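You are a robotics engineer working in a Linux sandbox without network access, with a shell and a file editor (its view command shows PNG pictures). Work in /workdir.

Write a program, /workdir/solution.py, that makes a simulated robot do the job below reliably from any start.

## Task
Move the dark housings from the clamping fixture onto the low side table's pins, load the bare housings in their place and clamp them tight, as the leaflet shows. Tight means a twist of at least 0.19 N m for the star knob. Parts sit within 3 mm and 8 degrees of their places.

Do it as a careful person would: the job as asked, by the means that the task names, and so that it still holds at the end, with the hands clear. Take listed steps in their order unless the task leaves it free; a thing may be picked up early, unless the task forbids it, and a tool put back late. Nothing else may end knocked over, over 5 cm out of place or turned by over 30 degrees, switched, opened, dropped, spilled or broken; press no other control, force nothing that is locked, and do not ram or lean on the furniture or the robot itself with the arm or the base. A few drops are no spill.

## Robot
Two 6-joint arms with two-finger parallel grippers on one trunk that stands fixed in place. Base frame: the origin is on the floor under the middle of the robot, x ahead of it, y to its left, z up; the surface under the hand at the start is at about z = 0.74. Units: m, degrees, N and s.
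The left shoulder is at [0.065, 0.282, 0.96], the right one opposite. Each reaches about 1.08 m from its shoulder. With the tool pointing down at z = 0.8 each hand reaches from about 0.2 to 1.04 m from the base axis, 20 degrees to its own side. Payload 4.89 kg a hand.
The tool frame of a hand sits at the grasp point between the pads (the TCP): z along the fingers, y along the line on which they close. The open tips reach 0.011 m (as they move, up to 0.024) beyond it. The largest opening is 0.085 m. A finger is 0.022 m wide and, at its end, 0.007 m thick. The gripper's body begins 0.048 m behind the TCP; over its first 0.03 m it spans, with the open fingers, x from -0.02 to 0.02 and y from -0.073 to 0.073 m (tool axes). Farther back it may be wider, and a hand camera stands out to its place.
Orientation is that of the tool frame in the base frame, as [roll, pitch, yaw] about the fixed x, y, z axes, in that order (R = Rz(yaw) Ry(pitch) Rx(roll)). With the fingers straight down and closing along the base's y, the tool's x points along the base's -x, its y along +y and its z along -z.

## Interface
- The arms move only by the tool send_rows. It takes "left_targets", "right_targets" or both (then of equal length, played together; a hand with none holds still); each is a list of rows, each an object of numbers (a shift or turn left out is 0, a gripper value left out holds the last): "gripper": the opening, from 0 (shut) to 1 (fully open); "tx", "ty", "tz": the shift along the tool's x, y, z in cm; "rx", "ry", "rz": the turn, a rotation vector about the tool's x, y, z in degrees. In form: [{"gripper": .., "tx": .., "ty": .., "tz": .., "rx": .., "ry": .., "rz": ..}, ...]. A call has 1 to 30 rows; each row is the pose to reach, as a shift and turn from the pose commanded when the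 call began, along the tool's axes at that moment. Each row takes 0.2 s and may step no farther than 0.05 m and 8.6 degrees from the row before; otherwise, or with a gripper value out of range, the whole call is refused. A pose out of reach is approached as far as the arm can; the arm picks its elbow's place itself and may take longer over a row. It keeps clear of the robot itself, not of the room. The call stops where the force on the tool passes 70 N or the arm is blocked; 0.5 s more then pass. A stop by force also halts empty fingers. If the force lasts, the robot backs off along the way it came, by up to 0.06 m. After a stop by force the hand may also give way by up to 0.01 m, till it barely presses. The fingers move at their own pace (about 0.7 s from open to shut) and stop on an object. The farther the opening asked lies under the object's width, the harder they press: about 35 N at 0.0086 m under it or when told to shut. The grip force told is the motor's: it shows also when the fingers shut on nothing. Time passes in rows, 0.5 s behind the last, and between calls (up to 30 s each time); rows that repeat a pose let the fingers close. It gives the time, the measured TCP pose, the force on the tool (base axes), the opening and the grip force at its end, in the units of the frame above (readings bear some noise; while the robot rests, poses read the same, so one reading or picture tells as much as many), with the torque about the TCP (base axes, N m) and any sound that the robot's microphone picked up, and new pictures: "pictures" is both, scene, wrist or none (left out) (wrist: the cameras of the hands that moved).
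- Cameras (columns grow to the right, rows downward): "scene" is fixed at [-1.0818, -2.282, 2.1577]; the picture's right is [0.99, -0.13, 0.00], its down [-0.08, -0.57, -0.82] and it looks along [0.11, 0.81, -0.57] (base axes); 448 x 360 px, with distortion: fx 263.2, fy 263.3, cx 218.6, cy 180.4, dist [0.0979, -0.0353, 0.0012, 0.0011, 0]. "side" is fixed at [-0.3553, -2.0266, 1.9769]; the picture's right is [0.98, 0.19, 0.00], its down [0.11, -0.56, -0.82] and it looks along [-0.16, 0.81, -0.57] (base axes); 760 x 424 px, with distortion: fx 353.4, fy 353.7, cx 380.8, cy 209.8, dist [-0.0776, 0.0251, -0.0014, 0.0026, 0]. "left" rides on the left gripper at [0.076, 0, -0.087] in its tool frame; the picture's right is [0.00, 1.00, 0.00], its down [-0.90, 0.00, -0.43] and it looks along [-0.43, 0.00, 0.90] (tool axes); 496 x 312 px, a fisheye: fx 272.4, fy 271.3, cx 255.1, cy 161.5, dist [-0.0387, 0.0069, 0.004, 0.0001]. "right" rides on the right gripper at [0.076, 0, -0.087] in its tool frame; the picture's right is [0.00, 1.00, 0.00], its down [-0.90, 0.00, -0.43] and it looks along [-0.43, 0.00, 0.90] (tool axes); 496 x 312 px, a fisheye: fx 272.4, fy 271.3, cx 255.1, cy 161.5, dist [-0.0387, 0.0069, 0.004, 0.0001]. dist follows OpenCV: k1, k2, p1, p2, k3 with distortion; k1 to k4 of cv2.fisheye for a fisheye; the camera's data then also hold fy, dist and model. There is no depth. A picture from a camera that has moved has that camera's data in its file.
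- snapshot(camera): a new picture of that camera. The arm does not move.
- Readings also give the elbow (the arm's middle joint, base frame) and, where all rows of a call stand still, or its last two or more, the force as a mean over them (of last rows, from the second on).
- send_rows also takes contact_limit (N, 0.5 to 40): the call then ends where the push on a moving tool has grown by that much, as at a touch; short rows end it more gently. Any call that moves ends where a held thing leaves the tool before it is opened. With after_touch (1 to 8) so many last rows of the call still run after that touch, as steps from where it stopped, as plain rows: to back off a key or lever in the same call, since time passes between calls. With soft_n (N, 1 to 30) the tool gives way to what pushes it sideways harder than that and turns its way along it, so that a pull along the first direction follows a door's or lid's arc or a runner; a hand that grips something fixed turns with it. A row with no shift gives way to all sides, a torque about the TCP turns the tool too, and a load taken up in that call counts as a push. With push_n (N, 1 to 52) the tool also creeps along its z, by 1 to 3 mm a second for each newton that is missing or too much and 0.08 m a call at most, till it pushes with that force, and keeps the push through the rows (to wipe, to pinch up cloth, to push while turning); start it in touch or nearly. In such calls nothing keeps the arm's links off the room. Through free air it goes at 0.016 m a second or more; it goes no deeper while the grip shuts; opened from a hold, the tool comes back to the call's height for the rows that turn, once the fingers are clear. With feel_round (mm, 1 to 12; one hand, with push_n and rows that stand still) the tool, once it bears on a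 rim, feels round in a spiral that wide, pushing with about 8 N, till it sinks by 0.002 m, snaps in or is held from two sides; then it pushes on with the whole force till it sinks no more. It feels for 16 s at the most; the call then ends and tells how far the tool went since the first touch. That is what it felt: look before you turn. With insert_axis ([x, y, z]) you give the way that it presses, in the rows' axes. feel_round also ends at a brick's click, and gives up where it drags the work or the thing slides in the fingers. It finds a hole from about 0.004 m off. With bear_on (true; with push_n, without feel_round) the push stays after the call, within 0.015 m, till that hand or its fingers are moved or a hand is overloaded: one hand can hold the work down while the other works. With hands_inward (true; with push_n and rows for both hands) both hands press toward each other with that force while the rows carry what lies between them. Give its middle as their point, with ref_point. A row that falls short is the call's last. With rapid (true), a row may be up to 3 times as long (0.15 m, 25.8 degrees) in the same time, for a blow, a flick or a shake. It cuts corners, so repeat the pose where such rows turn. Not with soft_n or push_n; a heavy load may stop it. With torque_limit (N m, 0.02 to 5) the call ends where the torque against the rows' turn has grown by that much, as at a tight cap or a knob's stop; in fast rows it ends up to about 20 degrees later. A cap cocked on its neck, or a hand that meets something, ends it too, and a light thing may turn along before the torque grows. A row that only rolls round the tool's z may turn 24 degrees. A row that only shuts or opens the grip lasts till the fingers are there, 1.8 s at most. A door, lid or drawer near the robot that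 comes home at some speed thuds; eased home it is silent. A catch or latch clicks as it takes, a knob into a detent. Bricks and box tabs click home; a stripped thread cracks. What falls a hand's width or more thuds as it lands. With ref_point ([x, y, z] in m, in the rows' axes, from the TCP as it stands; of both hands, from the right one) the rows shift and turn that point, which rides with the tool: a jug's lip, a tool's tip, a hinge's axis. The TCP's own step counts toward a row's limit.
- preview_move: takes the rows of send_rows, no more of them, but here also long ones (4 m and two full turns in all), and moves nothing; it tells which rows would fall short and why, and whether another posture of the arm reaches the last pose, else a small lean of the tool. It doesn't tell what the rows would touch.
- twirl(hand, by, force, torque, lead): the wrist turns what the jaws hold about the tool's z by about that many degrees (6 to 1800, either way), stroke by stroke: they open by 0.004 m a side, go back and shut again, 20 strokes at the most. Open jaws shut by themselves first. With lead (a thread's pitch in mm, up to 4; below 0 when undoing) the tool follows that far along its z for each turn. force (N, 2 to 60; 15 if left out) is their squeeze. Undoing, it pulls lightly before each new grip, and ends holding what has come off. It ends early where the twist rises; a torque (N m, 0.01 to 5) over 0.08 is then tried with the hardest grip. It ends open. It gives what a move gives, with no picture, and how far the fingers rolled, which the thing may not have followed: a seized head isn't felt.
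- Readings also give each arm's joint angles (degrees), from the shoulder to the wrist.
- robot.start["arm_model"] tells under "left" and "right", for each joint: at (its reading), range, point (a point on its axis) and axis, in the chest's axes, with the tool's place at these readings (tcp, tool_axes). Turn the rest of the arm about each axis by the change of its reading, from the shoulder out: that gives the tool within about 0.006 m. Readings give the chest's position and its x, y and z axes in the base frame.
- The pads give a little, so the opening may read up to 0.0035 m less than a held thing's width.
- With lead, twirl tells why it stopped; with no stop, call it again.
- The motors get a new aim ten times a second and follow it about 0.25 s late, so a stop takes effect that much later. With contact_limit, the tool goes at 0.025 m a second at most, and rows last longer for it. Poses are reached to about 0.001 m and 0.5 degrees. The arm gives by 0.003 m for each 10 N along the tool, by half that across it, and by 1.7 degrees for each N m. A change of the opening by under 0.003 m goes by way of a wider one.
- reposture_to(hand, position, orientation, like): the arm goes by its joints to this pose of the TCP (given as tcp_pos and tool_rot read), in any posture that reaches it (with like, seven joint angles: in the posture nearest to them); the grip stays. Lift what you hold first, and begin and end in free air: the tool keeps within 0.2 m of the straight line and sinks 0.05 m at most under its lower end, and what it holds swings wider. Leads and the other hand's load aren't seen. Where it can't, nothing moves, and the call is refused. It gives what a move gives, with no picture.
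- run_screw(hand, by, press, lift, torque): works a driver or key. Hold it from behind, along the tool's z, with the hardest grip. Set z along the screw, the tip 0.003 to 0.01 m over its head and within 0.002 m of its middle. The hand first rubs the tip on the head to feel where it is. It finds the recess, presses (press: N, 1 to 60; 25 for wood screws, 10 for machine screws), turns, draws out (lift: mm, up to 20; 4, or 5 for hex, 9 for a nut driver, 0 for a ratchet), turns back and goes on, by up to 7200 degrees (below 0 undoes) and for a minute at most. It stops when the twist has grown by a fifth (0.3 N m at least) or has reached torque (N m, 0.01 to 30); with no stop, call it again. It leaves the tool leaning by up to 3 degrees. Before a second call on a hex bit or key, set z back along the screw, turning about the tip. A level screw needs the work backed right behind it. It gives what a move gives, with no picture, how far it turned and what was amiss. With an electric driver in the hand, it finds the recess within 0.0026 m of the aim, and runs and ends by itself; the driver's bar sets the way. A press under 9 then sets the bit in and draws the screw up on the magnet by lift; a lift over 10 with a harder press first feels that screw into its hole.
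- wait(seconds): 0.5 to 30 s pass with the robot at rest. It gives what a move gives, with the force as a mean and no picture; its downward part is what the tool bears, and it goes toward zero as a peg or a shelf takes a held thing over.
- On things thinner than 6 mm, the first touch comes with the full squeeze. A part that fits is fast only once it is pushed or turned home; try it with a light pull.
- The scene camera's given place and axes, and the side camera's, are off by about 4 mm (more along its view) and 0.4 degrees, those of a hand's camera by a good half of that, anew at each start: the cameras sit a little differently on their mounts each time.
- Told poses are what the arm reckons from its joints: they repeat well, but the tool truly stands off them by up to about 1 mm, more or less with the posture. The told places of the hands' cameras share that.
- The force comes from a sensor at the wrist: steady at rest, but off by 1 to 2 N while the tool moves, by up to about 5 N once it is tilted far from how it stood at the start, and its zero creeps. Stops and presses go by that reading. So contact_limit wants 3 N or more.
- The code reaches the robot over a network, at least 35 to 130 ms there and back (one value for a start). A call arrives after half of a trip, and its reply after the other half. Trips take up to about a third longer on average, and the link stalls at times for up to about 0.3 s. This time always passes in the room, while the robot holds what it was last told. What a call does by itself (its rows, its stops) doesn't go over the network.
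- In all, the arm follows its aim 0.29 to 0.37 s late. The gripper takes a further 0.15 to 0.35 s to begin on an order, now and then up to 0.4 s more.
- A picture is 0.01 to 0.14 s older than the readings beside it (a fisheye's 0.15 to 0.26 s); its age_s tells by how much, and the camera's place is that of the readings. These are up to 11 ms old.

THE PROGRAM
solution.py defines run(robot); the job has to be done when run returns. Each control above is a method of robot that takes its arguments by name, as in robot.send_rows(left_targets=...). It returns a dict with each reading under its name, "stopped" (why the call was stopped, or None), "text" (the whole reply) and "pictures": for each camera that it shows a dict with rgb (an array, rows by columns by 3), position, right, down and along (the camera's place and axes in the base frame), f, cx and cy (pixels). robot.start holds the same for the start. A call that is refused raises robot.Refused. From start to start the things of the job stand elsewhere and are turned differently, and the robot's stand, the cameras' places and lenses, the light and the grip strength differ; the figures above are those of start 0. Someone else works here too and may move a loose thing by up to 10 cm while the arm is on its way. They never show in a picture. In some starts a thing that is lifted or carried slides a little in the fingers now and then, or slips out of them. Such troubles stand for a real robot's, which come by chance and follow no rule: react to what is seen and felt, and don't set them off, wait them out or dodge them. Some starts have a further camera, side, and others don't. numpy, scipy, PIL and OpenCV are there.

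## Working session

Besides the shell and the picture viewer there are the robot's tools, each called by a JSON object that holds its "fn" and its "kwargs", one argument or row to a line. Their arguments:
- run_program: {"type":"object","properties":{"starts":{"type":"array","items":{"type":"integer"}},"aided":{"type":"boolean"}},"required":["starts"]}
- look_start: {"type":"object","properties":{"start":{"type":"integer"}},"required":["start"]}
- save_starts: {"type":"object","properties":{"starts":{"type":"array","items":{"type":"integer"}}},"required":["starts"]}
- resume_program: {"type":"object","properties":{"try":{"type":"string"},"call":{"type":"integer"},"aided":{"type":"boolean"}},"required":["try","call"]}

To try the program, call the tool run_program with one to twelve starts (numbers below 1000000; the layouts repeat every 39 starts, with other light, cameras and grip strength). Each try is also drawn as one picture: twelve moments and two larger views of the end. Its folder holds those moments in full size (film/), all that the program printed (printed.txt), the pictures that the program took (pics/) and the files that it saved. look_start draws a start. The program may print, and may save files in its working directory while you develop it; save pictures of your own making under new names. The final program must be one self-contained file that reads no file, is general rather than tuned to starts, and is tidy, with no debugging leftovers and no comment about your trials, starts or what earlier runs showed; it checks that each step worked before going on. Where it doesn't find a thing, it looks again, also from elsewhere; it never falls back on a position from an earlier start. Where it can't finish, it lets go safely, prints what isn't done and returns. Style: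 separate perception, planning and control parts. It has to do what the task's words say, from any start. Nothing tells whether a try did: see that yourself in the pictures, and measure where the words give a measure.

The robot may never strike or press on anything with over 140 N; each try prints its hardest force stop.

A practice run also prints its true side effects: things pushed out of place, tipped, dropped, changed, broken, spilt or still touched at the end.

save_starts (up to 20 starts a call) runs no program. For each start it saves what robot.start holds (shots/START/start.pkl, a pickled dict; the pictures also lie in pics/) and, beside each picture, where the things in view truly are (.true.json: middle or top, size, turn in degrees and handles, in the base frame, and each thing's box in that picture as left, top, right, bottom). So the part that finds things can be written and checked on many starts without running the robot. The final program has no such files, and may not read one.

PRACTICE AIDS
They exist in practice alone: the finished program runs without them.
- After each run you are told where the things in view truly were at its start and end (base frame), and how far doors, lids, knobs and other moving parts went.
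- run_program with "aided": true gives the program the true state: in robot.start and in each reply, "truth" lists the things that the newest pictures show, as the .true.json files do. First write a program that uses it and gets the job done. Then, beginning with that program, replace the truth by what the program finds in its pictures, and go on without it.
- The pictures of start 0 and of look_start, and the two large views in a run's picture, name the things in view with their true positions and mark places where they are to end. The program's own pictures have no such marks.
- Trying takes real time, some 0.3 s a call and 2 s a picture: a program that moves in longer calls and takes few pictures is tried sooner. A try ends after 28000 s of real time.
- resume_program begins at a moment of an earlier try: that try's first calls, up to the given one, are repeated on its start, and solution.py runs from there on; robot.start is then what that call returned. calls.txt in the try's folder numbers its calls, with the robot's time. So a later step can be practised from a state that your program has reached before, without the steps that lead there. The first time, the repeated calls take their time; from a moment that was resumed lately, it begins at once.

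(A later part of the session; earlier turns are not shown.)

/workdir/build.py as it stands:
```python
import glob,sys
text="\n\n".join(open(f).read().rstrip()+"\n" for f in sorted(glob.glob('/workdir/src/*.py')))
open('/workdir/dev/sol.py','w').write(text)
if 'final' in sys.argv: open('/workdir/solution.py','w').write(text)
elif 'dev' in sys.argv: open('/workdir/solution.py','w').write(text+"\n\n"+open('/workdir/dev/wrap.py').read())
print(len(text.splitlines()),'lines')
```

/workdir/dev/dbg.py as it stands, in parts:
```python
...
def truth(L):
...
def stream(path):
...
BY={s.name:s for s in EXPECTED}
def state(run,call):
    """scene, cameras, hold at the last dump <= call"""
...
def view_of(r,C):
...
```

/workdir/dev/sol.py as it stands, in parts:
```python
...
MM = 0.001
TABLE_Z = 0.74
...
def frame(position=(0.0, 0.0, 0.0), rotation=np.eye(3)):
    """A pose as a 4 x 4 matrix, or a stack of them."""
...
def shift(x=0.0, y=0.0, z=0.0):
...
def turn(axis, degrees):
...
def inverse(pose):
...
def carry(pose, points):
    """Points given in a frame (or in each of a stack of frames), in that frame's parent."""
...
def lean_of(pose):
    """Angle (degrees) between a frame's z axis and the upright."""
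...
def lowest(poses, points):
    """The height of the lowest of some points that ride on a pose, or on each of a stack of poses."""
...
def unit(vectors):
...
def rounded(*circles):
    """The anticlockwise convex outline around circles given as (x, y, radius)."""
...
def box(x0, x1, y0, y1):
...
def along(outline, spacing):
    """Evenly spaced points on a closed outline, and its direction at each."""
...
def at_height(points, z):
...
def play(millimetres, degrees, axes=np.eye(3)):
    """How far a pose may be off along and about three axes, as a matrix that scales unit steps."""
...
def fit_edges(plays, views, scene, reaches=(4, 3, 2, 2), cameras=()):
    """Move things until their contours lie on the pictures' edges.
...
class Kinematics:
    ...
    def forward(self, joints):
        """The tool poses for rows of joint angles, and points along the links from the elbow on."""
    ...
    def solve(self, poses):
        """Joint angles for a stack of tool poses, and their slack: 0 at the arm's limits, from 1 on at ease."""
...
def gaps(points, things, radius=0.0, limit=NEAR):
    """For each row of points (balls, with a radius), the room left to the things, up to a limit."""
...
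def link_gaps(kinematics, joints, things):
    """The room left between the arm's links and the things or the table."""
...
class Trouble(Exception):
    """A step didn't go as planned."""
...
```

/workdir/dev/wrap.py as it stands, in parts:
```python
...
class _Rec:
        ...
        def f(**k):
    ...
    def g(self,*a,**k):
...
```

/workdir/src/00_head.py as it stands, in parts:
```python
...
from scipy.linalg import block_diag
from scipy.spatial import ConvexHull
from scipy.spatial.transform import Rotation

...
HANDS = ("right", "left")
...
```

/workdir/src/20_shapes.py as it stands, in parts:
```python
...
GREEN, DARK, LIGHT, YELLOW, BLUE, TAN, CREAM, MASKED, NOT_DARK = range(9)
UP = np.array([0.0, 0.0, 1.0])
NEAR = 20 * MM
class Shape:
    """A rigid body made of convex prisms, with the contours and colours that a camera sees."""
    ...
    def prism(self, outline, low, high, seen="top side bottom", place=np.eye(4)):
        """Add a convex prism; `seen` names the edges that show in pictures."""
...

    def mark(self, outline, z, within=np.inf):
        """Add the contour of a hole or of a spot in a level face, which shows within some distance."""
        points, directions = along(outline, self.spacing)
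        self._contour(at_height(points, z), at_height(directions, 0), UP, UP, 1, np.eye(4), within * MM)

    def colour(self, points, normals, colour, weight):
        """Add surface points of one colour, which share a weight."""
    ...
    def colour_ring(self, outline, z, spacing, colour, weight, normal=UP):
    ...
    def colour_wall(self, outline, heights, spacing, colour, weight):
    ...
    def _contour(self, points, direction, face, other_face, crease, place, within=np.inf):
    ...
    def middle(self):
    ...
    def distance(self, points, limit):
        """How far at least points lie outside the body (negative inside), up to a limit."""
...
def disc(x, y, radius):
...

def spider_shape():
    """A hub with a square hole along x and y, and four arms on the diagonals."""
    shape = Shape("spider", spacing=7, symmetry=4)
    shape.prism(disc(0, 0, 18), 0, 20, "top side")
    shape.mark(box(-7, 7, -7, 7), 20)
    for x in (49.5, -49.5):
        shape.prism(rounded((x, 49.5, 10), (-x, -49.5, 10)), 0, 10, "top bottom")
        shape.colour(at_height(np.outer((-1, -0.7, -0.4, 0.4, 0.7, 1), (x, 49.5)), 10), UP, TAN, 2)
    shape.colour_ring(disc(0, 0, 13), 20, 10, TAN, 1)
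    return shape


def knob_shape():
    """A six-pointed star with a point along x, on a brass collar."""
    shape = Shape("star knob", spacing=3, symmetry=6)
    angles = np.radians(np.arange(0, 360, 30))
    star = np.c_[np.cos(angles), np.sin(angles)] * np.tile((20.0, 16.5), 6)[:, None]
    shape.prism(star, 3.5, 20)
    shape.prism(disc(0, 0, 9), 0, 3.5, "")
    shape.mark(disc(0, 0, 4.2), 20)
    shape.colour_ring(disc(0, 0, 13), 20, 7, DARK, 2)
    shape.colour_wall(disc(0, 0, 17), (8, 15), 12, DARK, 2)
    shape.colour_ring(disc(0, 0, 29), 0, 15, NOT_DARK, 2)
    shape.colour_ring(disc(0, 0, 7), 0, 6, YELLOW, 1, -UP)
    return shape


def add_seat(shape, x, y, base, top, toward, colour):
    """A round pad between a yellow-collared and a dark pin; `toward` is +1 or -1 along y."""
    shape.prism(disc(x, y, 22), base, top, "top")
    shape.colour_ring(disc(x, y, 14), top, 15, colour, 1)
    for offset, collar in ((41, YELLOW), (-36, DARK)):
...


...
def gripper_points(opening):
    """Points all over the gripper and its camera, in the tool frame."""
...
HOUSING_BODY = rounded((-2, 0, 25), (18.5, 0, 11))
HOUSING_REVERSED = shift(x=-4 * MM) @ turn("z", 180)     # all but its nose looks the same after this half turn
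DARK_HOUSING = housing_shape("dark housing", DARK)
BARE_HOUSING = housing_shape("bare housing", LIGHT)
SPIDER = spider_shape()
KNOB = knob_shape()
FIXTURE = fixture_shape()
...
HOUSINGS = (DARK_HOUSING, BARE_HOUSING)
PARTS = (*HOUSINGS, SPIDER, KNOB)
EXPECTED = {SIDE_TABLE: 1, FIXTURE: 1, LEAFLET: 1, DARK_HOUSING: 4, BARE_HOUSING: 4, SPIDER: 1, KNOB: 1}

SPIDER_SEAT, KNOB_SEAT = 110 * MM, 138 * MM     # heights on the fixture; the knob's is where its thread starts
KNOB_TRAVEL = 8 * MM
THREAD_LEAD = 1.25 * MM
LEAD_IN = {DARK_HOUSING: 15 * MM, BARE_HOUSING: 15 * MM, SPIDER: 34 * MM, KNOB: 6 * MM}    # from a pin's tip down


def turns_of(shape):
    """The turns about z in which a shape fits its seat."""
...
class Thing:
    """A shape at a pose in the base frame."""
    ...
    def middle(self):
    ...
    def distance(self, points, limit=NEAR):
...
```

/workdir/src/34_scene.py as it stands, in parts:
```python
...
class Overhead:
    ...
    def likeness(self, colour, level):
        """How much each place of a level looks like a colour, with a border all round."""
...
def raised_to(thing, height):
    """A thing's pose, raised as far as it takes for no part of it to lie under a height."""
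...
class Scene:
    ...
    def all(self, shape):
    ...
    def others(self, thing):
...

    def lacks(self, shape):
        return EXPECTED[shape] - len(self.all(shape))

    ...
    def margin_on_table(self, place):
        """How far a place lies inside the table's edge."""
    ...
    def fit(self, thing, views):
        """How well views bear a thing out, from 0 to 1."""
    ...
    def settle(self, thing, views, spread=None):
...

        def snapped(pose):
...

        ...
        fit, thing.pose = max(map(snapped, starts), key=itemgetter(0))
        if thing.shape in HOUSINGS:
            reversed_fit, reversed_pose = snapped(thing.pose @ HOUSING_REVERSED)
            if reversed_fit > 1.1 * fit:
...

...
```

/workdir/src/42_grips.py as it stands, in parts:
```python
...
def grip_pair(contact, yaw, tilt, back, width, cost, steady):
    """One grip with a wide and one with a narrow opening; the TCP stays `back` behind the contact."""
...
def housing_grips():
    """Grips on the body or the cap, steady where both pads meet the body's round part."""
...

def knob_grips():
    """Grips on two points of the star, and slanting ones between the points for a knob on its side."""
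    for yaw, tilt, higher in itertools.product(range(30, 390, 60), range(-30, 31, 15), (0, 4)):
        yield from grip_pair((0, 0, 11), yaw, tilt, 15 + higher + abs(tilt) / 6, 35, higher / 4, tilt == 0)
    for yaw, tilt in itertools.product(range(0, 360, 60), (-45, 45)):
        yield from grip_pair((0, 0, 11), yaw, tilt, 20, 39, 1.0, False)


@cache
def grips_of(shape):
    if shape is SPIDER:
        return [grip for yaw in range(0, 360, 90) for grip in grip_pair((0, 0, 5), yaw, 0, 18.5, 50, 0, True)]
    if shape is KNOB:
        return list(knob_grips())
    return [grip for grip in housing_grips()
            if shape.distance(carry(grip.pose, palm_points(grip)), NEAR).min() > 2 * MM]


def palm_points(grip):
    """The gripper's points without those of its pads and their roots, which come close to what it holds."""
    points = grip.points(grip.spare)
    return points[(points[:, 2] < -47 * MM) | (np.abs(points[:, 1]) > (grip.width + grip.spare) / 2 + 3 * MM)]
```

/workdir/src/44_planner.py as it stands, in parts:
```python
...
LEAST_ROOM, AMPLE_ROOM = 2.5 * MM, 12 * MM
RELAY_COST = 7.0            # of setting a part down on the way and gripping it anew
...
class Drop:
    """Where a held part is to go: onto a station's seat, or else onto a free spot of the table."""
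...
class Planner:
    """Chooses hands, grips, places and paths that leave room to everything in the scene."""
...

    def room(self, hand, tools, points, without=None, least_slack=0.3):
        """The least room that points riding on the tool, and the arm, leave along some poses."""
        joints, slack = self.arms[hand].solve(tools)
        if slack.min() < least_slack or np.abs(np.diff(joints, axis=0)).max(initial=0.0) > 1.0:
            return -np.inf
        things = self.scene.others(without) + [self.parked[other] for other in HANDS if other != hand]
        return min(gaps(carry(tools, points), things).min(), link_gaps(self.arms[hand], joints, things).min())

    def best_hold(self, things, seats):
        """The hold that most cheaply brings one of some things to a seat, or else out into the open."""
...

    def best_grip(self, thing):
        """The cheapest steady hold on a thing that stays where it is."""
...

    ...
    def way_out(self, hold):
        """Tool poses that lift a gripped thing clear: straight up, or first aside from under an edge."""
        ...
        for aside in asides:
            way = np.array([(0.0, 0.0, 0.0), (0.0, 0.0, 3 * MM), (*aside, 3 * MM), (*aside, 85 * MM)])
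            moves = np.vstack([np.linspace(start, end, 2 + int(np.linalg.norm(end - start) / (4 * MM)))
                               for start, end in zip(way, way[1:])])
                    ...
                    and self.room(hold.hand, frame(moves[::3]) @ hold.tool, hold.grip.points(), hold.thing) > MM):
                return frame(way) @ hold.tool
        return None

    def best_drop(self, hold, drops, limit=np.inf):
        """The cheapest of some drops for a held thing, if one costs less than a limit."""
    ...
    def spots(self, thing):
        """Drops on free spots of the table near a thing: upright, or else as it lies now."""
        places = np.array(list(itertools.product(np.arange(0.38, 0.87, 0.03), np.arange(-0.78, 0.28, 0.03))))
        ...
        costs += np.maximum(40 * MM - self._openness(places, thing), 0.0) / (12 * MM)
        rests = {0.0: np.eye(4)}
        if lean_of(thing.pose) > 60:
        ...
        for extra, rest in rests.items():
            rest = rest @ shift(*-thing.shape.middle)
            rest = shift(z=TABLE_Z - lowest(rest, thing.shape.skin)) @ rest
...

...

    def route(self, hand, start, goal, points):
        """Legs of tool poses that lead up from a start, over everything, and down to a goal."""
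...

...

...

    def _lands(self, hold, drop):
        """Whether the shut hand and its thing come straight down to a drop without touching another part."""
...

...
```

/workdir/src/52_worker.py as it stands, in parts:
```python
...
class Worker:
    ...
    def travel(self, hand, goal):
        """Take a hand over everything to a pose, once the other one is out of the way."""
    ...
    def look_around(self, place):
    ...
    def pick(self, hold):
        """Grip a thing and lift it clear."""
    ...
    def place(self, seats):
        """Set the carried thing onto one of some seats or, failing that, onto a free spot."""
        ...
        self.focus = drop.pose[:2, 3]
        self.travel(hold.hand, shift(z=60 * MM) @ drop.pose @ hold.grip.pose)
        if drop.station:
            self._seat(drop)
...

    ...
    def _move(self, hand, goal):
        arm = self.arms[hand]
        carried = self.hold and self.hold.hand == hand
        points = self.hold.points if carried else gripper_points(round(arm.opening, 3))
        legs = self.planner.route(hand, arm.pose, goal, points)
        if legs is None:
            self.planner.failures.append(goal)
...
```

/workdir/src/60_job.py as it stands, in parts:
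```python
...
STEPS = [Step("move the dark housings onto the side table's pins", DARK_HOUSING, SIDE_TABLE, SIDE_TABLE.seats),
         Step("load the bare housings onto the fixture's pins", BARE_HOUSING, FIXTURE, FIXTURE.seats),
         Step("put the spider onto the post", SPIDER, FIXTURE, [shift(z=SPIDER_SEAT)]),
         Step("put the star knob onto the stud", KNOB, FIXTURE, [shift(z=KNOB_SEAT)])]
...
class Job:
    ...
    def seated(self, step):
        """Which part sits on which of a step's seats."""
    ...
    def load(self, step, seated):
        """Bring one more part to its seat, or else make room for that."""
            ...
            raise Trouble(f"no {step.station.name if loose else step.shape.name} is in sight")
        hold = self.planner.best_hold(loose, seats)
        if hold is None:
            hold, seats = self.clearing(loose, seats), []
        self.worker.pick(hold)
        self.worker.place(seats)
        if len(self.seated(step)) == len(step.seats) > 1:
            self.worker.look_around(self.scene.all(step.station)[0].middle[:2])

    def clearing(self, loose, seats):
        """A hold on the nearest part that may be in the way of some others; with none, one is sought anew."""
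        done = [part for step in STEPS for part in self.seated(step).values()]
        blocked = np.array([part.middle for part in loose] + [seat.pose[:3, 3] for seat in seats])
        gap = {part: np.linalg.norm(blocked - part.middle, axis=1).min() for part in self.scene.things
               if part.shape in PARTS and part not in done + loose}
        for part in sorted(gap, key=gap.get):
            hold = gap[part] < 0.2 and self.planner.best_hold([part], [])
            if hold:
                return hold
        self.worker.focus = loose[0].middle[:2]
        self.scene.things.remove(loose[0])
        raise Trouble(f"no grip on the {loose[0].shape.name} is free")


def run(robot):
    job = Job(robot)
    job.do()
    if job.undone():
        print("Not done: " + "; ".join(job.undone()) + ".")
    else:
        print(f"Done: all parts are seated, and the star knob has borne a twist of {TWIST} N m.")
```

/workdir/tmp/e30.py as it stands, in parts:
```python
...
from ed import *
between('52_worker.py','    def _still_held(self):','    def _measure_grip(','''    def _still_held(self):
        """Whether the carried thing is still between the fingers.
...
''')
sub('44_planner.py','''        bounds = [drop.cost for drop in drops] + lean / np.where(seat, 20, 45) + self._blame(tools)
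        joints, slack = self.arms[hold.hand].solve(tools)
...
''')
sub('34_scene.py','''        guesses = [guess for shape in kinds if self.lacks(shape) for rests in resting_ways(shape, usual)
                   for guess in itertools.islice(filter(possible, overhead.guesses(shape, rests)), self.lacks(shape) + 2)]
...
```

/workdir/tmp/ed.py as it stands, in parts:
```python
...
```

View /workdir/tmp/b.png

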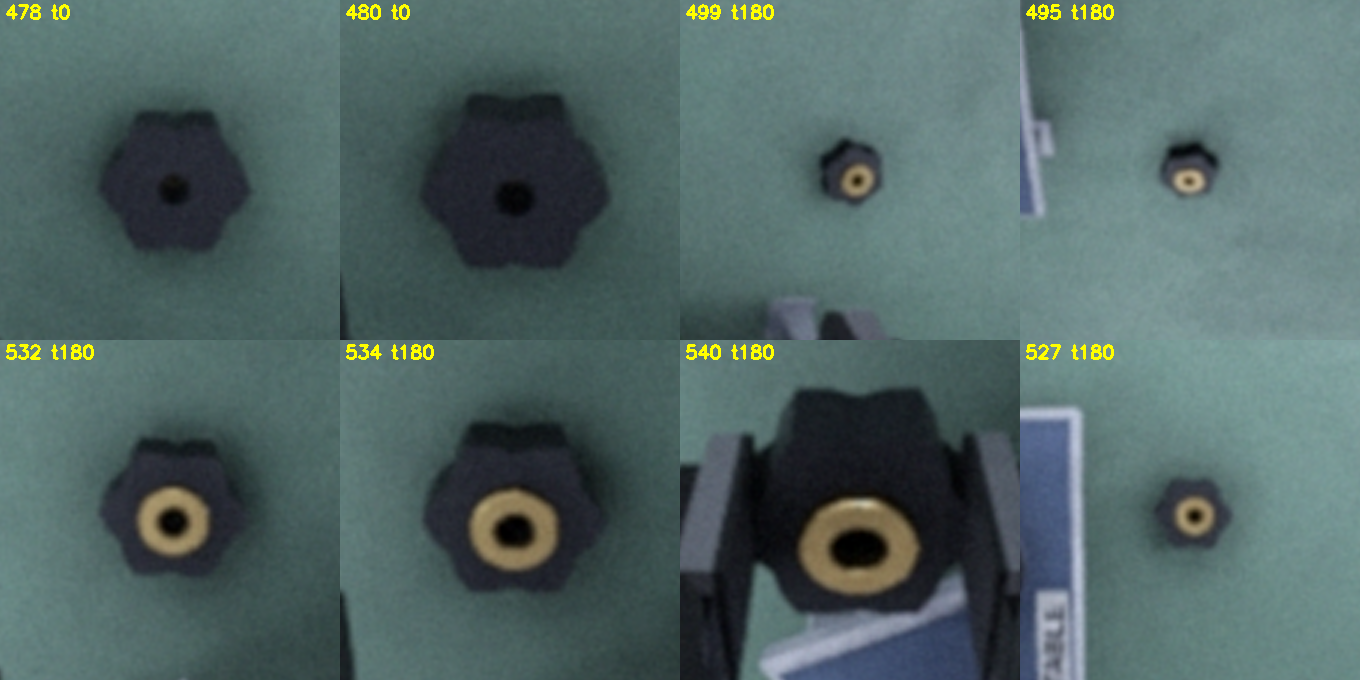

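View /workdir/tmp/a.png

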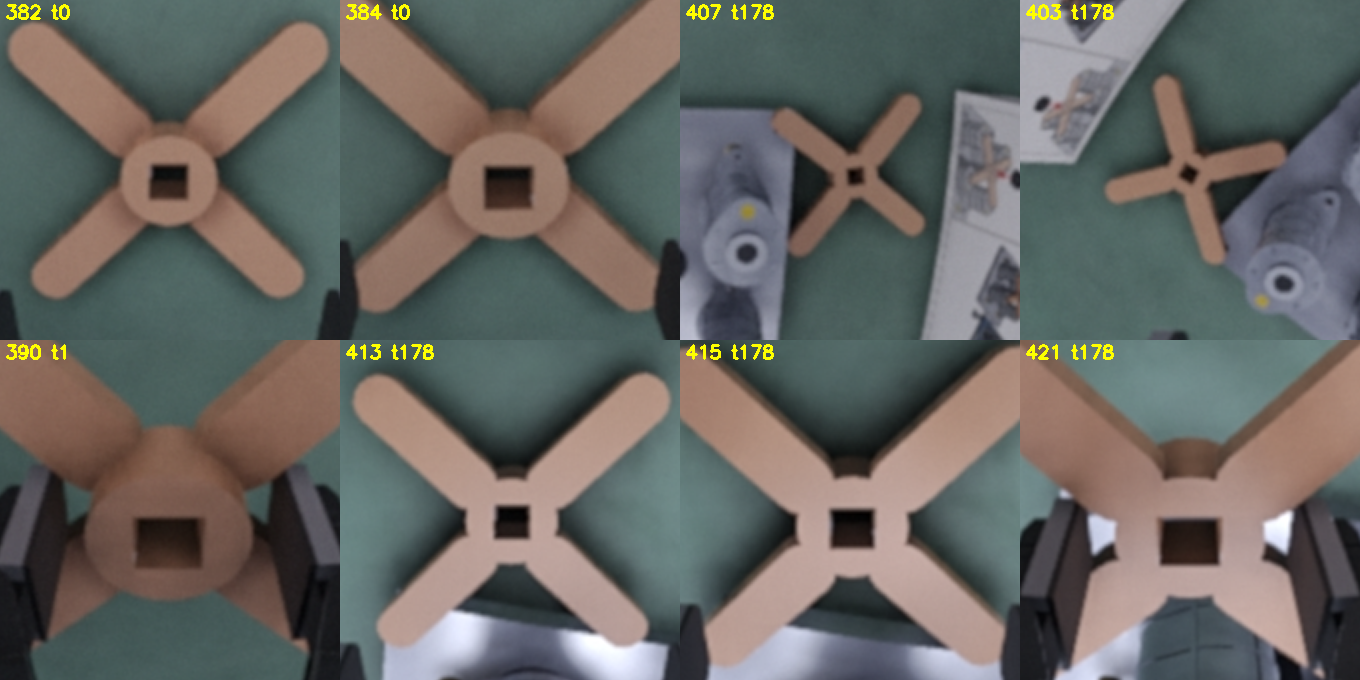

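```bash
cd /workdir; cp -r src src_bak6; cat > tmp/e31.py <<'EOF'
import sys; sys.path.append('/workdir/tmp')
from ed import *
sub('20_shapes.py','''    def mark(self, outline, z, within=np.inf):
        """Add the contour of a hole or of a spot in a level face, which shows within some distance."""
        points, directions = along(outline, self.spacing)
        self._contour(at_height(points, z), at_height(directions, 0), UP, UP, 1, np.eye(4), within * MM)
''','''    def mark(self, outline, z, face=UP, within=np.inf):
        """Add the contour of a hole or of a spot in a level face, which shows within some distance."""
        points, directions = along(outline, self.spacing)
        self._contour(at_height(points, z), at_height(directions, 0), face, face, 1, np.eye(4), within * MM)
''')
between('20_shapes.py','def spider_shape():','def add_seat(','''def spider_shape():
    """A hub with a square hole along x and y, and four arms on the diagonals, flush with its underside."""
    shape = Shape("spider", spacing=7, symmetry=4)
    shape.prism(disc(0, 0, 18), 0, 20, "top side")
    for x in (49.5, -49.5):
        shape.prism(rounded((x, 49.5, 10), (-x, -49.5, 10)), 0, 10, "top bottom")
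    arms = np.array([(x * share, 49.5 * share) for x in (49.5, -49.5) for share in (-1, -0.7, -0.4, 0.4, 0.7, 1)])
    for face, hub_z, arms_z in ((UP, 20, 10), (-UP, 0, 0)):
        shape.mark(box(-7, 7, -7, 7), hub_z, face)
        shape.colour(at_height(arms, arms_z), face, TAN, 4)
        shape.colour_ring(disc(0, 0, 13), hub_z, 10, TAN, 1, face)
    return shape


def knob_shape():
    """A six-pointed star with a point along x, on a brass collar."""
    shape = Shape("star knob", spacing=3, symmetry=6)
    angles = np.radians(np.arange(0, 360, 30))
    star = np.c_[np.cos(angles), np.sin(angles)] * np.tile((20.0, 16.5), 6)[:, None]
    shape.prism(star, 3.5, 20)
    shape.prism(disc(0, 0, 9), 0, 3.5, "bottom")
    shape.colour_wall(disc(0, 0, 17), (8, 15), 12, DARK, 2)
    for face, end_z, star_z, middle_colour in ((UP, 20, 20, DARK), (-UP, 0, 3.5, YELLOW)):
        shape.mark(disc(0, 0, 4.2), end_z, face)
        shape.colour_ring(disc(0, 0, 6.6), end_z, 6, middle_colour, 1, face)
        shape.colour_ring(disc(0, 0, 13.5), star_z, 7, DARK, 1.5, face)
        shape.colour_ring(disc(0, 0, 29), 20 - end_z, 15, NOT_DARK, 2, face)
    return shape


''')
sub('20_shapes.py','''HOUSING_REVERSED = shift(x=-4 * MM) @ turn("z", 180)     # all but its nose looks the same after this half turn
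''','')
sub('20_shapes.py','''SPIDER_SEAT, KNOB_SEAT =''','''# The half turn after which a part looks much the same as before.
LOOKALIKE = {**dict.fromkeys(HOUSINGS, shift(x=-4 * MM) @ turn("z", 180)),
             SPIDER: shift(z=10 * MM) @ turn("x", 180), KNOB: shift(z=20 * MM) @ turn("x", 180)}

SPIDER_SEAT, KNOB_SEAT =''')
sub('34_scene.py','''        if thing.shape in HOUSINGS:
            reversed_fit, reversed_pose = snapped(thing.pose @ HOUSING_REVERSED)''','''        if thing.shape in LOOKALIKE:
            reversed_fit, reversed_pose = snapped(thing.pose @ LOOKALIKE[thing.shape])''')
EOF
python3 tmp/e31.py; python3 build.py; cat > tmp/t26.py <<'EOF'
# likeness of true and flipped hypotheses for spider/knob in all single views and confirm pairs
import sys,re,glob,os; sys.path+=['/workdir/dev']
from dbg import *
for run in [os.path.basename(p) for a in sys.argv[1:] for p in sorted(glob.glob('/workdir/runs/'+a))]:
  L=stream(f'/workdir/runs/{run}/log.pks'); D=open(f'/workdir/runs/{run}/dev.txt').read().splitlines(); out={SPIDER:[],KNOB:[]}
  for line in D:
    m=re.match(r'\[(\d+) .*confirm (spider|star knob) \((\S+) (\S+) (\S+)\) yaw (\S+) lean (\S+) fit.*/(\d+)$',line)
    if not m: continue
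    n=int(m[1]); sh=BY[m[2]]; S,C,hold=state(run,n); V=[view_of(L[n-1],C)]
    if L[n-3]['pictures']: V.append(view_of(L[n-3],C))
    x=[x for x in truth([V[0].r]) if sh.name in x['name']]
    if not x or 20<int(m[8])<160: continue
    x=x[0]; P=shift(*x['centre'])@turn('z',float(m[6]))@turn('x',180*(int(m[8])>90))@shift(*-sh.middle)
    O=[t for t in S.things if t.shape is not sh]; f=[]
    for pose in (P,P@LOOKALIKE[sh]):
        r=Thing(sh,pose); fit_edges({r:play((3,3,1.5),(2,2,4))},V,O); r.pose=raised_to(r,TABLE_Z-.0025); f.append(likeness(r,V,O))
    out[sh].append(f"{'U' if int(m[8])>90 else ''}{'^' if x['centre'][2]>.8 else ''}{f[0]:.2f}/{f[1]:.2f}")
  print(run[4:],'spider',*out[SPIDER],'| knob',*out[KNOB])
EOF
python3 tmp/t26.py 019_start2013 '022_*' '021_start404*'
```

```text
1867 lines
start2013 spider 0.67/0.23 0.68/0.19 U0.54/0.52 U0.56/0.54 U^0.52/0.52 | knob 0.65/0.28 0.66/0.30
start4030 spider 0.69/0.24 0.74/0.17 ^0.54/0.38 | knob 0.65/0.29 0.68/0.32 ^0.59/0.25 ^0.56/0.26 ^0.58/0.26
start4031 spider 0.70/0.24 0.73/0.23 ^0.65/0.46 | knob 0.69/0.29 0.68/0.31 ^0.62/0.30 ^0.56/0.25 ^0.59/0.25
start4032 spider 0.66/0.28 0.69/0.24 0.69/0.26 0.72/0.19 0.67/0.23 0.71/0.21 0.72/0.19 ^0.64/0.51 | knob 0.68/0.29 0.65/0.28 0.68/0.29 0.67/0.29 ^0.54/0.22 ^0.44/0.18 ^0.47/0.20
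start4033 spider 0.69/0.23 0.67/0.23 ^0.63/0.50 | knob 0.51/0.23 0.54/0.20 ^0.61/0.29 ^0.50/0.19 ^0.50/0.22
start4034 spider 0.72/0.22 0.75/0.20 ^0.63/0.52 | knob 0.68/0.12 0.67/0.12 0.71/0.22 0.75/0.32 0.75/0.34 ^0.68/0.32 ^0.60/0.29 ^0.58/0.27
start4035 spider 0.69/0.23 0.71/0.22 0.68/0.23 0.70/0.22 ^0.62/0.47 | knob 0.70/0.32 0.71/0.33 ^0.57/0.26 ^0.60/0.26 ^0.60/0.26
start4036 spider 0.68/0.24 0.71/0.20 0.67/0.27 0.73/0.21 ^0.66/0.49 | knob 0.69/0.30 0.19/0.10 0.75/0.32 0.77/0.33 ^0.63/0.26 ^0.65/0.27 ^0.67/0.26
start4037 spider 0.68/0.22 0.72/0.16 ^0.64/0.48 | knob 0.71/0.30 0.71/0.31 ^0.54/0.23 ^0.48/0.20 ^0.55/0.22
start4038 spider 0.67/0.25 0.68/0.23 ^0.65/0.49 | knob 0.69/0.29 0.65/0.29 ^0.53/0.23 ^0.43/0.17 ^0.42/0.19
start4039 spider 0.67/0.27 0.67/0.28 0.69/0.24 0.72/0.19 ^0.62/0.49 | knob 0.46/0.19 0.47/0.17 ^0.49/0.19 ^0.56/0.27 ^0.64/0.29
start4040 spider 0.67/0.23 0.72/0.18 0.70/0.22 0.70/0.26 0.73/0.23 0.44/0.32 0.51/0.31 ^0.65/0.50 | knob 0.64/0.28 0.67/0.29 ^0.47/0.18 ^0.57/0.24 ^0.56/0.25
start4041 spider 0.66/0.26 0.68/0.22 0.67/0.27 0.66/0.23 ^0.63/0.49 | knob 0.64/0.25 0.61/0.28 U0.74/0.38 U0.76/0.38 U0.66/0.32 U0.68/0.32 U^0.59/0.28 U^0.59/0.25 U^0.61/0.22 U^0.59/0.27 U^0.56/0.27
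start4043 spider 0.67/0.26 0.67/0.24 ^0.69/0.56 | knob 0.57/0.23 0.52/0.25 ^0.54/0.24 ^0.40/0.17 ^0.44/0.18
start4044 spider 0.68/0.26 0.74/0.24 ^0.65/0.50 | knob 0.47/0.21 0.48/0.18 ^0.57/0.26 ^0.62/0.28 ^0.62/0.27
start4045 spider 0.68/0.26 0.74/0.23 0.69/0.21 0.70/0.27 0.69/0.26 ^0.62/0.45 | knob 0.62/0.29 0.64/0.29 ^0.44/0.18 ^0.53/0.24 ^0.52/0.25
start4046 spider 0.69/0.26 0.73/0.23 ^0.64/0.51 | knob 0.73/0.30 0.68/0.25 0.72/0.24 0.73/0.12 ^0.63/0.26 ^0.50/0.17 ^0.50/0.18
start4047 spider 0.68/0.24 0.73/0.22 ^0.64/0.50 | knob 0.75/0.34 0.77/0.35 ^0.43/0.14 ^0.43/0.15 ^0.46/0.18
start4048 spider 0.73/0.22 0.77/0.21 ^0.64/0.52 | knob 0.73/0.32 0.69/0.33 0.70/0.32 0.74/0.34 ^0.59/0.24 ^0.52/0.23 ^0.58/0.27
start4049 spider 0.68/0.24 0.67/0.21 ^0.64/0.50 | knob 0.67/0.28 0.62/0.28 ^0.59/0.27 ^0.57/0.22 ^0.55/0.23
```

```bash
cd /workdir; cat > tmp/e32.py <<'EOF'
import sys; sys.path.append('/workdir/tmp')
from ed import *
sub('20_shapes.py','''    shape.prism(disc(0, 0, 18), 0, 20, "top side")
    for x in (49.5, -49.5):
        shape.prism(rounded((x, 49.5, 10), (-x, -49.5, 10)), 0, 10, "top bottom")
''','''    for x in (49.5, -49.5):
        shape.prism(rounded((x, 49.5, 10), (-x, -49.5, 10)), 0, 10, "top bottom")
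    shape.contours = shape.contours[np.hypot(*shape.contours[:, :2].T) > 18 * MM]
    shape.spacing = 4
    shape.prism(disc(0, 0, 18), 0, 20, "top side")
''')
EOF
python3 tmp/e32.py; python3 build.py; python3 tmp/t26.py 019_start2013 '022_start403[0-6]' 022_start4040| cut -d'|' -f1
```

```text
1869 lines
start2013 spider 0.70/0.26 0.70/0.22 U0.61/0.50 U0.64/0.51 U^0.59/0.50 
start4030 spider 0.73/0.26 0.76/0.19 ^0.60/0.44 
start4031 spider 0.73/0.27 0.75/0.25 ^0.68/0.50 
start4032 spider 0.69/0.33 0.72/0.28 0.72/0.29 0.74/0.20 0.69/0.25 0.73/0.24 0.73/0.21 ^0.68/0.56 
start4033 spider 0.70/0.26 0.68/0.26 ^0.65/0.56 
start4034 spider 0.74/0.25 0.76/0.22 ^0.65/0.57 
start4035 spider 0.71/0.26 0.73/0.25 0.71/0.25 0.72/0.25 ^0.66/0.51 
start4036 spider 0.70/0.28 0.73/0.23 0.70/0.31 0.75/0.24 ^0.69/0.56 
start4040 spider 0.69/0.26 0.73/0.20 0.71/0.25 0.72/0.30 0.75/0.27 0.49/0.36 0.54/0.36 ^0.69/0.55 
```

```bash
cd /workdir; cat > tmp/e33.py <<'EOF'
import sys; sys.path.append('/workdir/tmp')
from ed import *
sub('00_head.py','''from scipy.spatial import ConvexHull
''','''from scipy.sparse.csgraph import dijkstra
from scipy.spatial import ConvexHull, distance_matrix
''')
sub('20_shapes.py','''KNOB: 6 * MM}    # from a pin's tip down
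''','''KNOB: 6 * MM}    # from a pin's tip down
LIFT = {DARK_HOUSING: 85 * MM, BARE_HOUSING: 85 * MM, SPIDER: 55 * MM, KNOB: 25 * MM}      # till it is clear
''')
between('42_grips.py','def knob_grips():','def palm_points(','''def knob_grips():
    """Grips on two points of the star, and slanting ones between the points to turn the knob over."""
    for yaw, tilt, higher in itertools.product(range(30, 390, 60), range(-30, 31, 15), (0, 4)):
        yield from grip_pair((0, 0, 11), yaw, tilt, 15 + higher + abs(tilt) / 6, 35, higher / 4, tilt == 0)
    for yaw, side, (height, tilt) in itertools.product(range(0, 360, 60), (1, -1), ((11, 45), (8, 135))):
        yield from grip_pair((0, 0, height), yaw, side * tilt, 20, 39, 1.0, False)


def spider_grips():
    """Grips in the corners between the arms, and slanting ones on an arm to turn the spider over."""
    for yaw in range(0, 360, 90):
        yield from grip_pair((0, 0, 5), yaw, 0, 18.5, 50, 0.0, True)
        on_arm = carry(turn("z", yaw), np.array([(35.0, 35.0, 5.0)]))[0]
        for side in (1, -1):
            yield from grip_pair(on_arm, yaw + 135 - 90 * side, 135 * side, 18, 20, 1.0 + side / 2, False)


@cache
def grips_of(shape):
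    if shape in HOUSINGS:
        return [grip for grip in housing_grips()
                if shape.distance(carry(grip.pose, palm_points(grip)), NEAR).min() > 2 * MM]
    return list(spider_grips() if shape is SPIDER else knob_grips())


def halfway_rests(thing):
    """The turns in which a thing that isn't upright may be set down, to get upright from there."""
    if thing.shape is KNOB:         # on its side
        return [turn("y", 90) @ turn("z", roll) for roll in range(0, 360, 60)]
    if thing.shape is SPIDER:       # on the tip of one arm, from where it sinks flat
        return [turn("y", -50) @ turn("z", roll) for roll in range(45, 360, 90)]
    return [frame(rotation=thing.pose[:3, :3])]


''')
between('44_planner.py','    def room(self','    def best_hold(','''    def room(self, hand, tools, points, without=None, least_slack=0.3):
        """The least room that points riding on the tool, and the arm, leave along some poses."""
        joints, slack = self.arms[hand].solve(tools)
        if slack.min() < least_slack or np.abs(np.diff(joints, axis=0)).max(initial=0.0) > 1.0:
            return -np.inf
        return self._rooms(hand, tools, joints, points, without).min()

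''')
sub('44_planner.py','''            way = np.array([(0.0, 0.0, 0.0), (0.0, 0.0, 3 * MM), (*aside, 3 * MM), (*aside, 85 * MM)])
''','''            way = np.array([(0, 0, 0), (0, 0, 3 * MM), (*aside, 3 * MM), (*aside, 85 * MM)])
''')
sub('44_planner.py','''                return frame(way) @ hold.tool
''','''                return frame([*way[:-1], (*aside, LIFT[hold.thing.shape])]) @ hold.tool
''')
between('44_planner.py','''        rests = {0.0: np.eye(4)}''','''            rest = rest @ shift(*-thing.shape.middle)''','''        rests = [(0.0, np.eye(4))] + [(RELAY_COST, rest) for rest in halfway_rests(thing) if lean_of(thing.pose) > 60]
        drops = []
        for extra, rest in rests:
''')
sub('44_planner.py','near a thing: upright, or else as it lies now.','near a thing: upright, or else halfway to that.')
between('44_planner.py','    def route(self','    def _lands(','''    def route(self, hand, start, goal, points, carrying=False):
        """Legs of tool poses that lead up from a start, over everything, and down to a goal.

        The last loose part goes low over the free table for as long as it can, where a slip does no harm.
        """
        arm, floor, approach = self.arms[hand], self.floor, start[None]
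        if carrying and sum(thing.seated for thing in self.scene.things) == sum(map(EXPECTED.get, PARTS)) - 1:
            floor, approach = TABLE_Z + 15 * MM, self._level_way(hand, start, goal, points)
        start = approach[-1]
        wanted = min(AMPLE_ROOM, *(self.room(hand, end[None], points) - 2 * MM for end in (start, goal)))

        def raised(pose, rise, pull):
            inward = unit((arm.points[0] - pose[:3, 3]) * (1, 1, 0)) * pull
            return frame(inward + UP * max(floor + rise - lowest(pose, points), 0.0)) @ pose

        for rise, pull in itertools.product((0.01, 0.05, 0.1, 0.13, 0.17, 0.22), (0.0, 0.05, 0.12, -0.05)):
            ends = np.array([raised(start, rise, pull), raised(goal, rise, pull)])
            first, last = arm.solve(ends)[0]
            over = arm.forward(np.linspace(first, last, 3 + int(np.abs(last - first).max() / 0.04)))[0]
            legs = [line(start, ends[0], 12), over, line(ends[1], goal, 12)]
            if (lowest(over, points).min() > floor
                    and all(self.room(hand, leg, points) >= wanted > -np.inf for leg in legs)):
                return [approach, *legs]
        return None

    def _level_way(self, hand, start, goal, points):
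        """Tool poses at the height of a start that lead around the stations toward a goal."""
        offsets = np.array(list(itertools.product(np.arange(-24, 25) * 25 * MM, repeat=2)))
        inside = [self.scene.margin_on_table(place) > 70 * MM for place in start[:2, 3] + offsets]
        tools = frame(at_height(offsets[inside], 0)) @ start
        joints, slack = self.arms[hand].solve(tools)
        tools, joints = tools[slack > 1], joints[slack > 1]
        tools = np.array([start, *tools[self._rooms(hand, tools, joints, points) > 1.5 * AMPLE_ROOM]])
        lengths = distance_matrix(tools[:, :2, 3], tools[:, :2, 3]) + 1e-6
        costs, previous = dijkstra(lengths * (lengths < 40 * MM), indices=0, return_predecessors=True)
        way = [np.argmin(costs + 5.0 * np.linalg.norm(tools[:, :2, 3] - goal[:2, 3], axis=1))]
        while way[0]:
            way.insert(0, previous[way[0]])
        return tools[way] if self.room(hand, tools[way], points) > LEAST_ROOM else start[None]

    def _rooms(self, hand, tools, joints, points, without=None):
        """The room that points riding on the tool, and the arm, leave at each of some poses."""
        things = self.scene.others(without) + [self.parked[other] for other in HANDS if other != hand]
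        return np.minimum(gaps(carry(tools, points), things), link_gaps(self.arms[hand], joints, things))

''')
sub('52_worker.py','''        self.travel(hold.hand, shift(z=60 * MM) @ drop.pose @ hold.grip.pose)
''','''        self.travel(hold.hand, shift(z=LIFT[hold.thing.shape]) @ drop.pose @ hold.grip.pose)
''')
sub('52_worker.py','''        carried = self.hold and self.hold.hand == hand
        points = self.hold.points if carried else gripper_points(round(arm.opening, 3))
        legs = self.planner.route(hand, arm.pose, goal, points)
''','''        carrying = self.hold and self.hold.hand == hand
        points = self.hold.points if carrying else gripper_points(round(arm.opening, 3))
        legs = self.planner.route(hand, arm.pose, goal, points, carrying)
''')
between('60_job.py','''        hold = self.planner.best_hold(loose, seats)
''','def run(robot):','''        hold = self.planner.best_hold(loose, seats)
        if hold is None:
            self.make_room(loose, seats)
            return
        self.move(hold, seats)
        if len(self.seated(step)) == len(step.seats) > 1:
            self.worker.look_around(self.scene.all(step.station)[0].middle[:2])

    def move(self, hold, seats=()):
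        self.worker.pick(hold)
        self.worker.place(list(seats))

    def make_room(self, loose, seats):
        """Set aside the nearest unseated part that may be in the way of some parts or seats."""
        done = [part for step in STEPS for part in self.seated(step).values()]
        places = [part.middle for part in loose] + [seat.pose[:3, 3] for seat in seats]
        hold = self.planner.first_hold([part for part in self.scene.parts_near(places, 0.2)
                                        if part not in done + loose])
        if hold:
            self.move(hold)
        else:
            self.dig_out(loose[0])

    def dig_out(self, part):
        """Set aside the seated parts that shut one in, and then that one; if none does, it is sought anew."""
        around = [other for other in self.scene.parts_near([part.middle], 0.13) if other is not part]
        with self.scene.without(around):
            hopeful = self.planner.first_hold([part])
        while hopeful and (hold := self.planner.first_hold([part, *around])):
            self.move(hold)
            if hold.thing is part:
                return
            around.remove(hold.thing)
        self.worker.focus = part.middle[:2]
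        self.scene.things.remove(part)
        raise Trouble(f"no grip on the {part.shape.name} is free")


''')
sub('44_planner.py','''    def best_grip(self, thing):''','''    def first_hold(self, things):
        """A hold on the first of some things that can be brought out into the open."""
        return next(filter(None, (self.best_hold([thing], []) for thing in things)), None)

    def best_grip(self, thing):''')
sub('34_scene.py','''    def lacks(self, shape):''','''    def parts_near(self, places, reach):
        """The parts within reach of any of some places, the nearest first."""
        gap = {thing: np.linalg.norm(places - thing.middle, axis=1).min() for thing in self.things}
        return [thing for thing in sorted(gap, key=gap.get) if thing.shape in PARTS and gap[thing] < reach]

    @contextmanager
    def without(self, things):
        """Pretend for a while that some things aren't there."""
        kept, self.things = self.things, [thing for thing in self.things if thing not in things]
        yield
        self.things = kept

    def lacks(self, shape):''')
EOF
python3 tmp/e33.py; python3 build.py; awk 'length>120{print FILENAME": "FNR}' src/*.py; cat > tmp/t27.py <<'EOF'
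# offline: plans for knob (low way), upside-down knob/spider, trapped knob, from the state before the knob pick of a run
import sys,re,glob,os; sys.path+=['/workdir/dev','/workdir/tmp']
from top import *
start=pickle.load(open('/workdir/shots/0/start.pkl','rb'))
def gd(g):
    c=g.pose[:3,1]; return f"yaw{np.degrees(np.arctan2(-c[0],c[1])):.0f} tilt{180-lean_of(g.pose):.0f} w{g.width*1e3:.0f}"
def prep(run):
    n=[int(re.match(r'\[(\d+)',l)[1]) for l in open(f'/workdir/runs/{run}/dev.txt') if 'PICK' in l and 'knob' in l][0]
    S,C,hold=state(run,n)
    for t in S.things: t.seated=t.shape in PARTS and t.pose[2,3]>.76
    return S,Planner(S,start)
def chain(S,P,t,seats,ex):
    out=[]
    for it in range(5):
        h=P.best_hold([t],seats)
        if h is None: return out+['STUCK']
        w=P.way_out(h); S.things.remove(t); t.pose=w[-1]@inverse(h.grip.pose); t0=time.time()
        d=P.best_drop(h,seats if h.grip.steady else []) or P.best_drop(h,P.spots(t))
        if d is None: S.things.append(t); return out+['NODROP']
        legs=P.route(h.hand,w[-1],shift(z=LIFT[t.shape])@d.pose@h.grip.pose,h.points,True)
        out.append(f"{h.hand[0]} {gd(h.grip)} ->{'seat' if d.station else 'lean%.0f'%lean_of(d.pose)} "+('NOROUTE' if legs is None else f"low {len(legs[0])} high {np.linalg.norm((legs[2][0]-legs[2][-1])[:2,3]):.2f} z {lowest(legs[2],h.points).min():.2f}")+f" {time.time()-t0:.1f}s")
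        if legs: ex+=[(np.vstack(legs)[:,:3,3],(0,0,255))]
        t.pose=d.pose; S.things.append(t)
        if t.shape is SPIDER and lean_of(d.pose)>30: t.pose=shift(*t.middle[:2],TABLE_Z)
        if d.station: break
    return out
if __name__=='__main__':
  ims=[]; mode=sys.argv[1]
  for run in [os.path.basename(p) for a in sys.argv[2:] for p in sorted(glob.glob('/workdir/runs/'+a))]:
    S,P=prep(run); F=S.all(FIXTURE)[0]; ex=[]
    if mode=='s':
        t=S.all(SPIDER)[0]; t.seated=False; t.pose=shift(F.pose[0,3],F.pose[1,3]+.3,TABLE_Z+.02)@turn('z',hash(run)%90)@turn('x',180); seat=SPIDER_SEAT
    else:
        t=S.all(KNOB)[0]; seat=KNOB_SEAT
        if mode=='u': t.pose=t.pose@LOOKALIKE[KNOB]
    seats=[Drop(p,station=F) for p in F.pose@shift(z=seat)@turns_of(t.shape)]
    print(run[4:],*chain(S,P,t,seats,ex),sep=' | ')
    im=top(S,run[9:])
    for p,c in ex: cv2.polylines(im,[np.c_[(0.6-p[:,1])*400,(1.25-p[:,0])*400].astype(np.int32)],False,c,1)
    ims.append(im)
  mont(ims,'/workdir/tmp/a.png',4)
EOF
python3 tmp/t27.py n '022_*'
```

```text
1941 lines
start4030 | r yaw-90 tilt0 w35 ->seat low 28 high 0.15 z 0.77 1.1s
start4031 | r yaw30 tilt0 w35 ->seat low 18 high 0.19 z 0.77 1.6s
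start4032 | r yaw90 tilt0 w35 ->seat low 17 high 0.18 z 0.81 1.3s
start4033 | r yaw150 tilt0 w35 ->seat low 1 high 0.29 z 0.81 1.3s
start4034 | r yaw-90 tilt30 w35 ->lean0 low 5 high 0.00 z 0.76 0.7s | r yaw90 tilt0 w35 ->seat low 21 high 0.19 z 0.77 1.3s
start4035 | r yaw-150 tilt0 w35 ->seat low 19 high 0.16 z 0.77 1.4s
start4036 | r yaw-30 tilt0 w35 ->seat low 17 high 0.15 z 0.77 1.3s
start4037 | r yaw-30 tilt0 w35 ->seat low 20 high 0.17 z 0.77 1.5s
start4038 | r yaw30 tilt0 w35 ->seat low 18 high 0.16 z 0.77 1.5s
start4039 | r yaw150 tilt0 w35 ->seat low 7 high 0.14 z 0.77 1.5s
start4040 | r yaw30 tilt0 w35 ->seat low 22 high 0.16 z 0.77 1.2s
start4041 | r yaw30 tilt0 w35 ->seat low 22 high 0.18 z 0.86 1.4s
```

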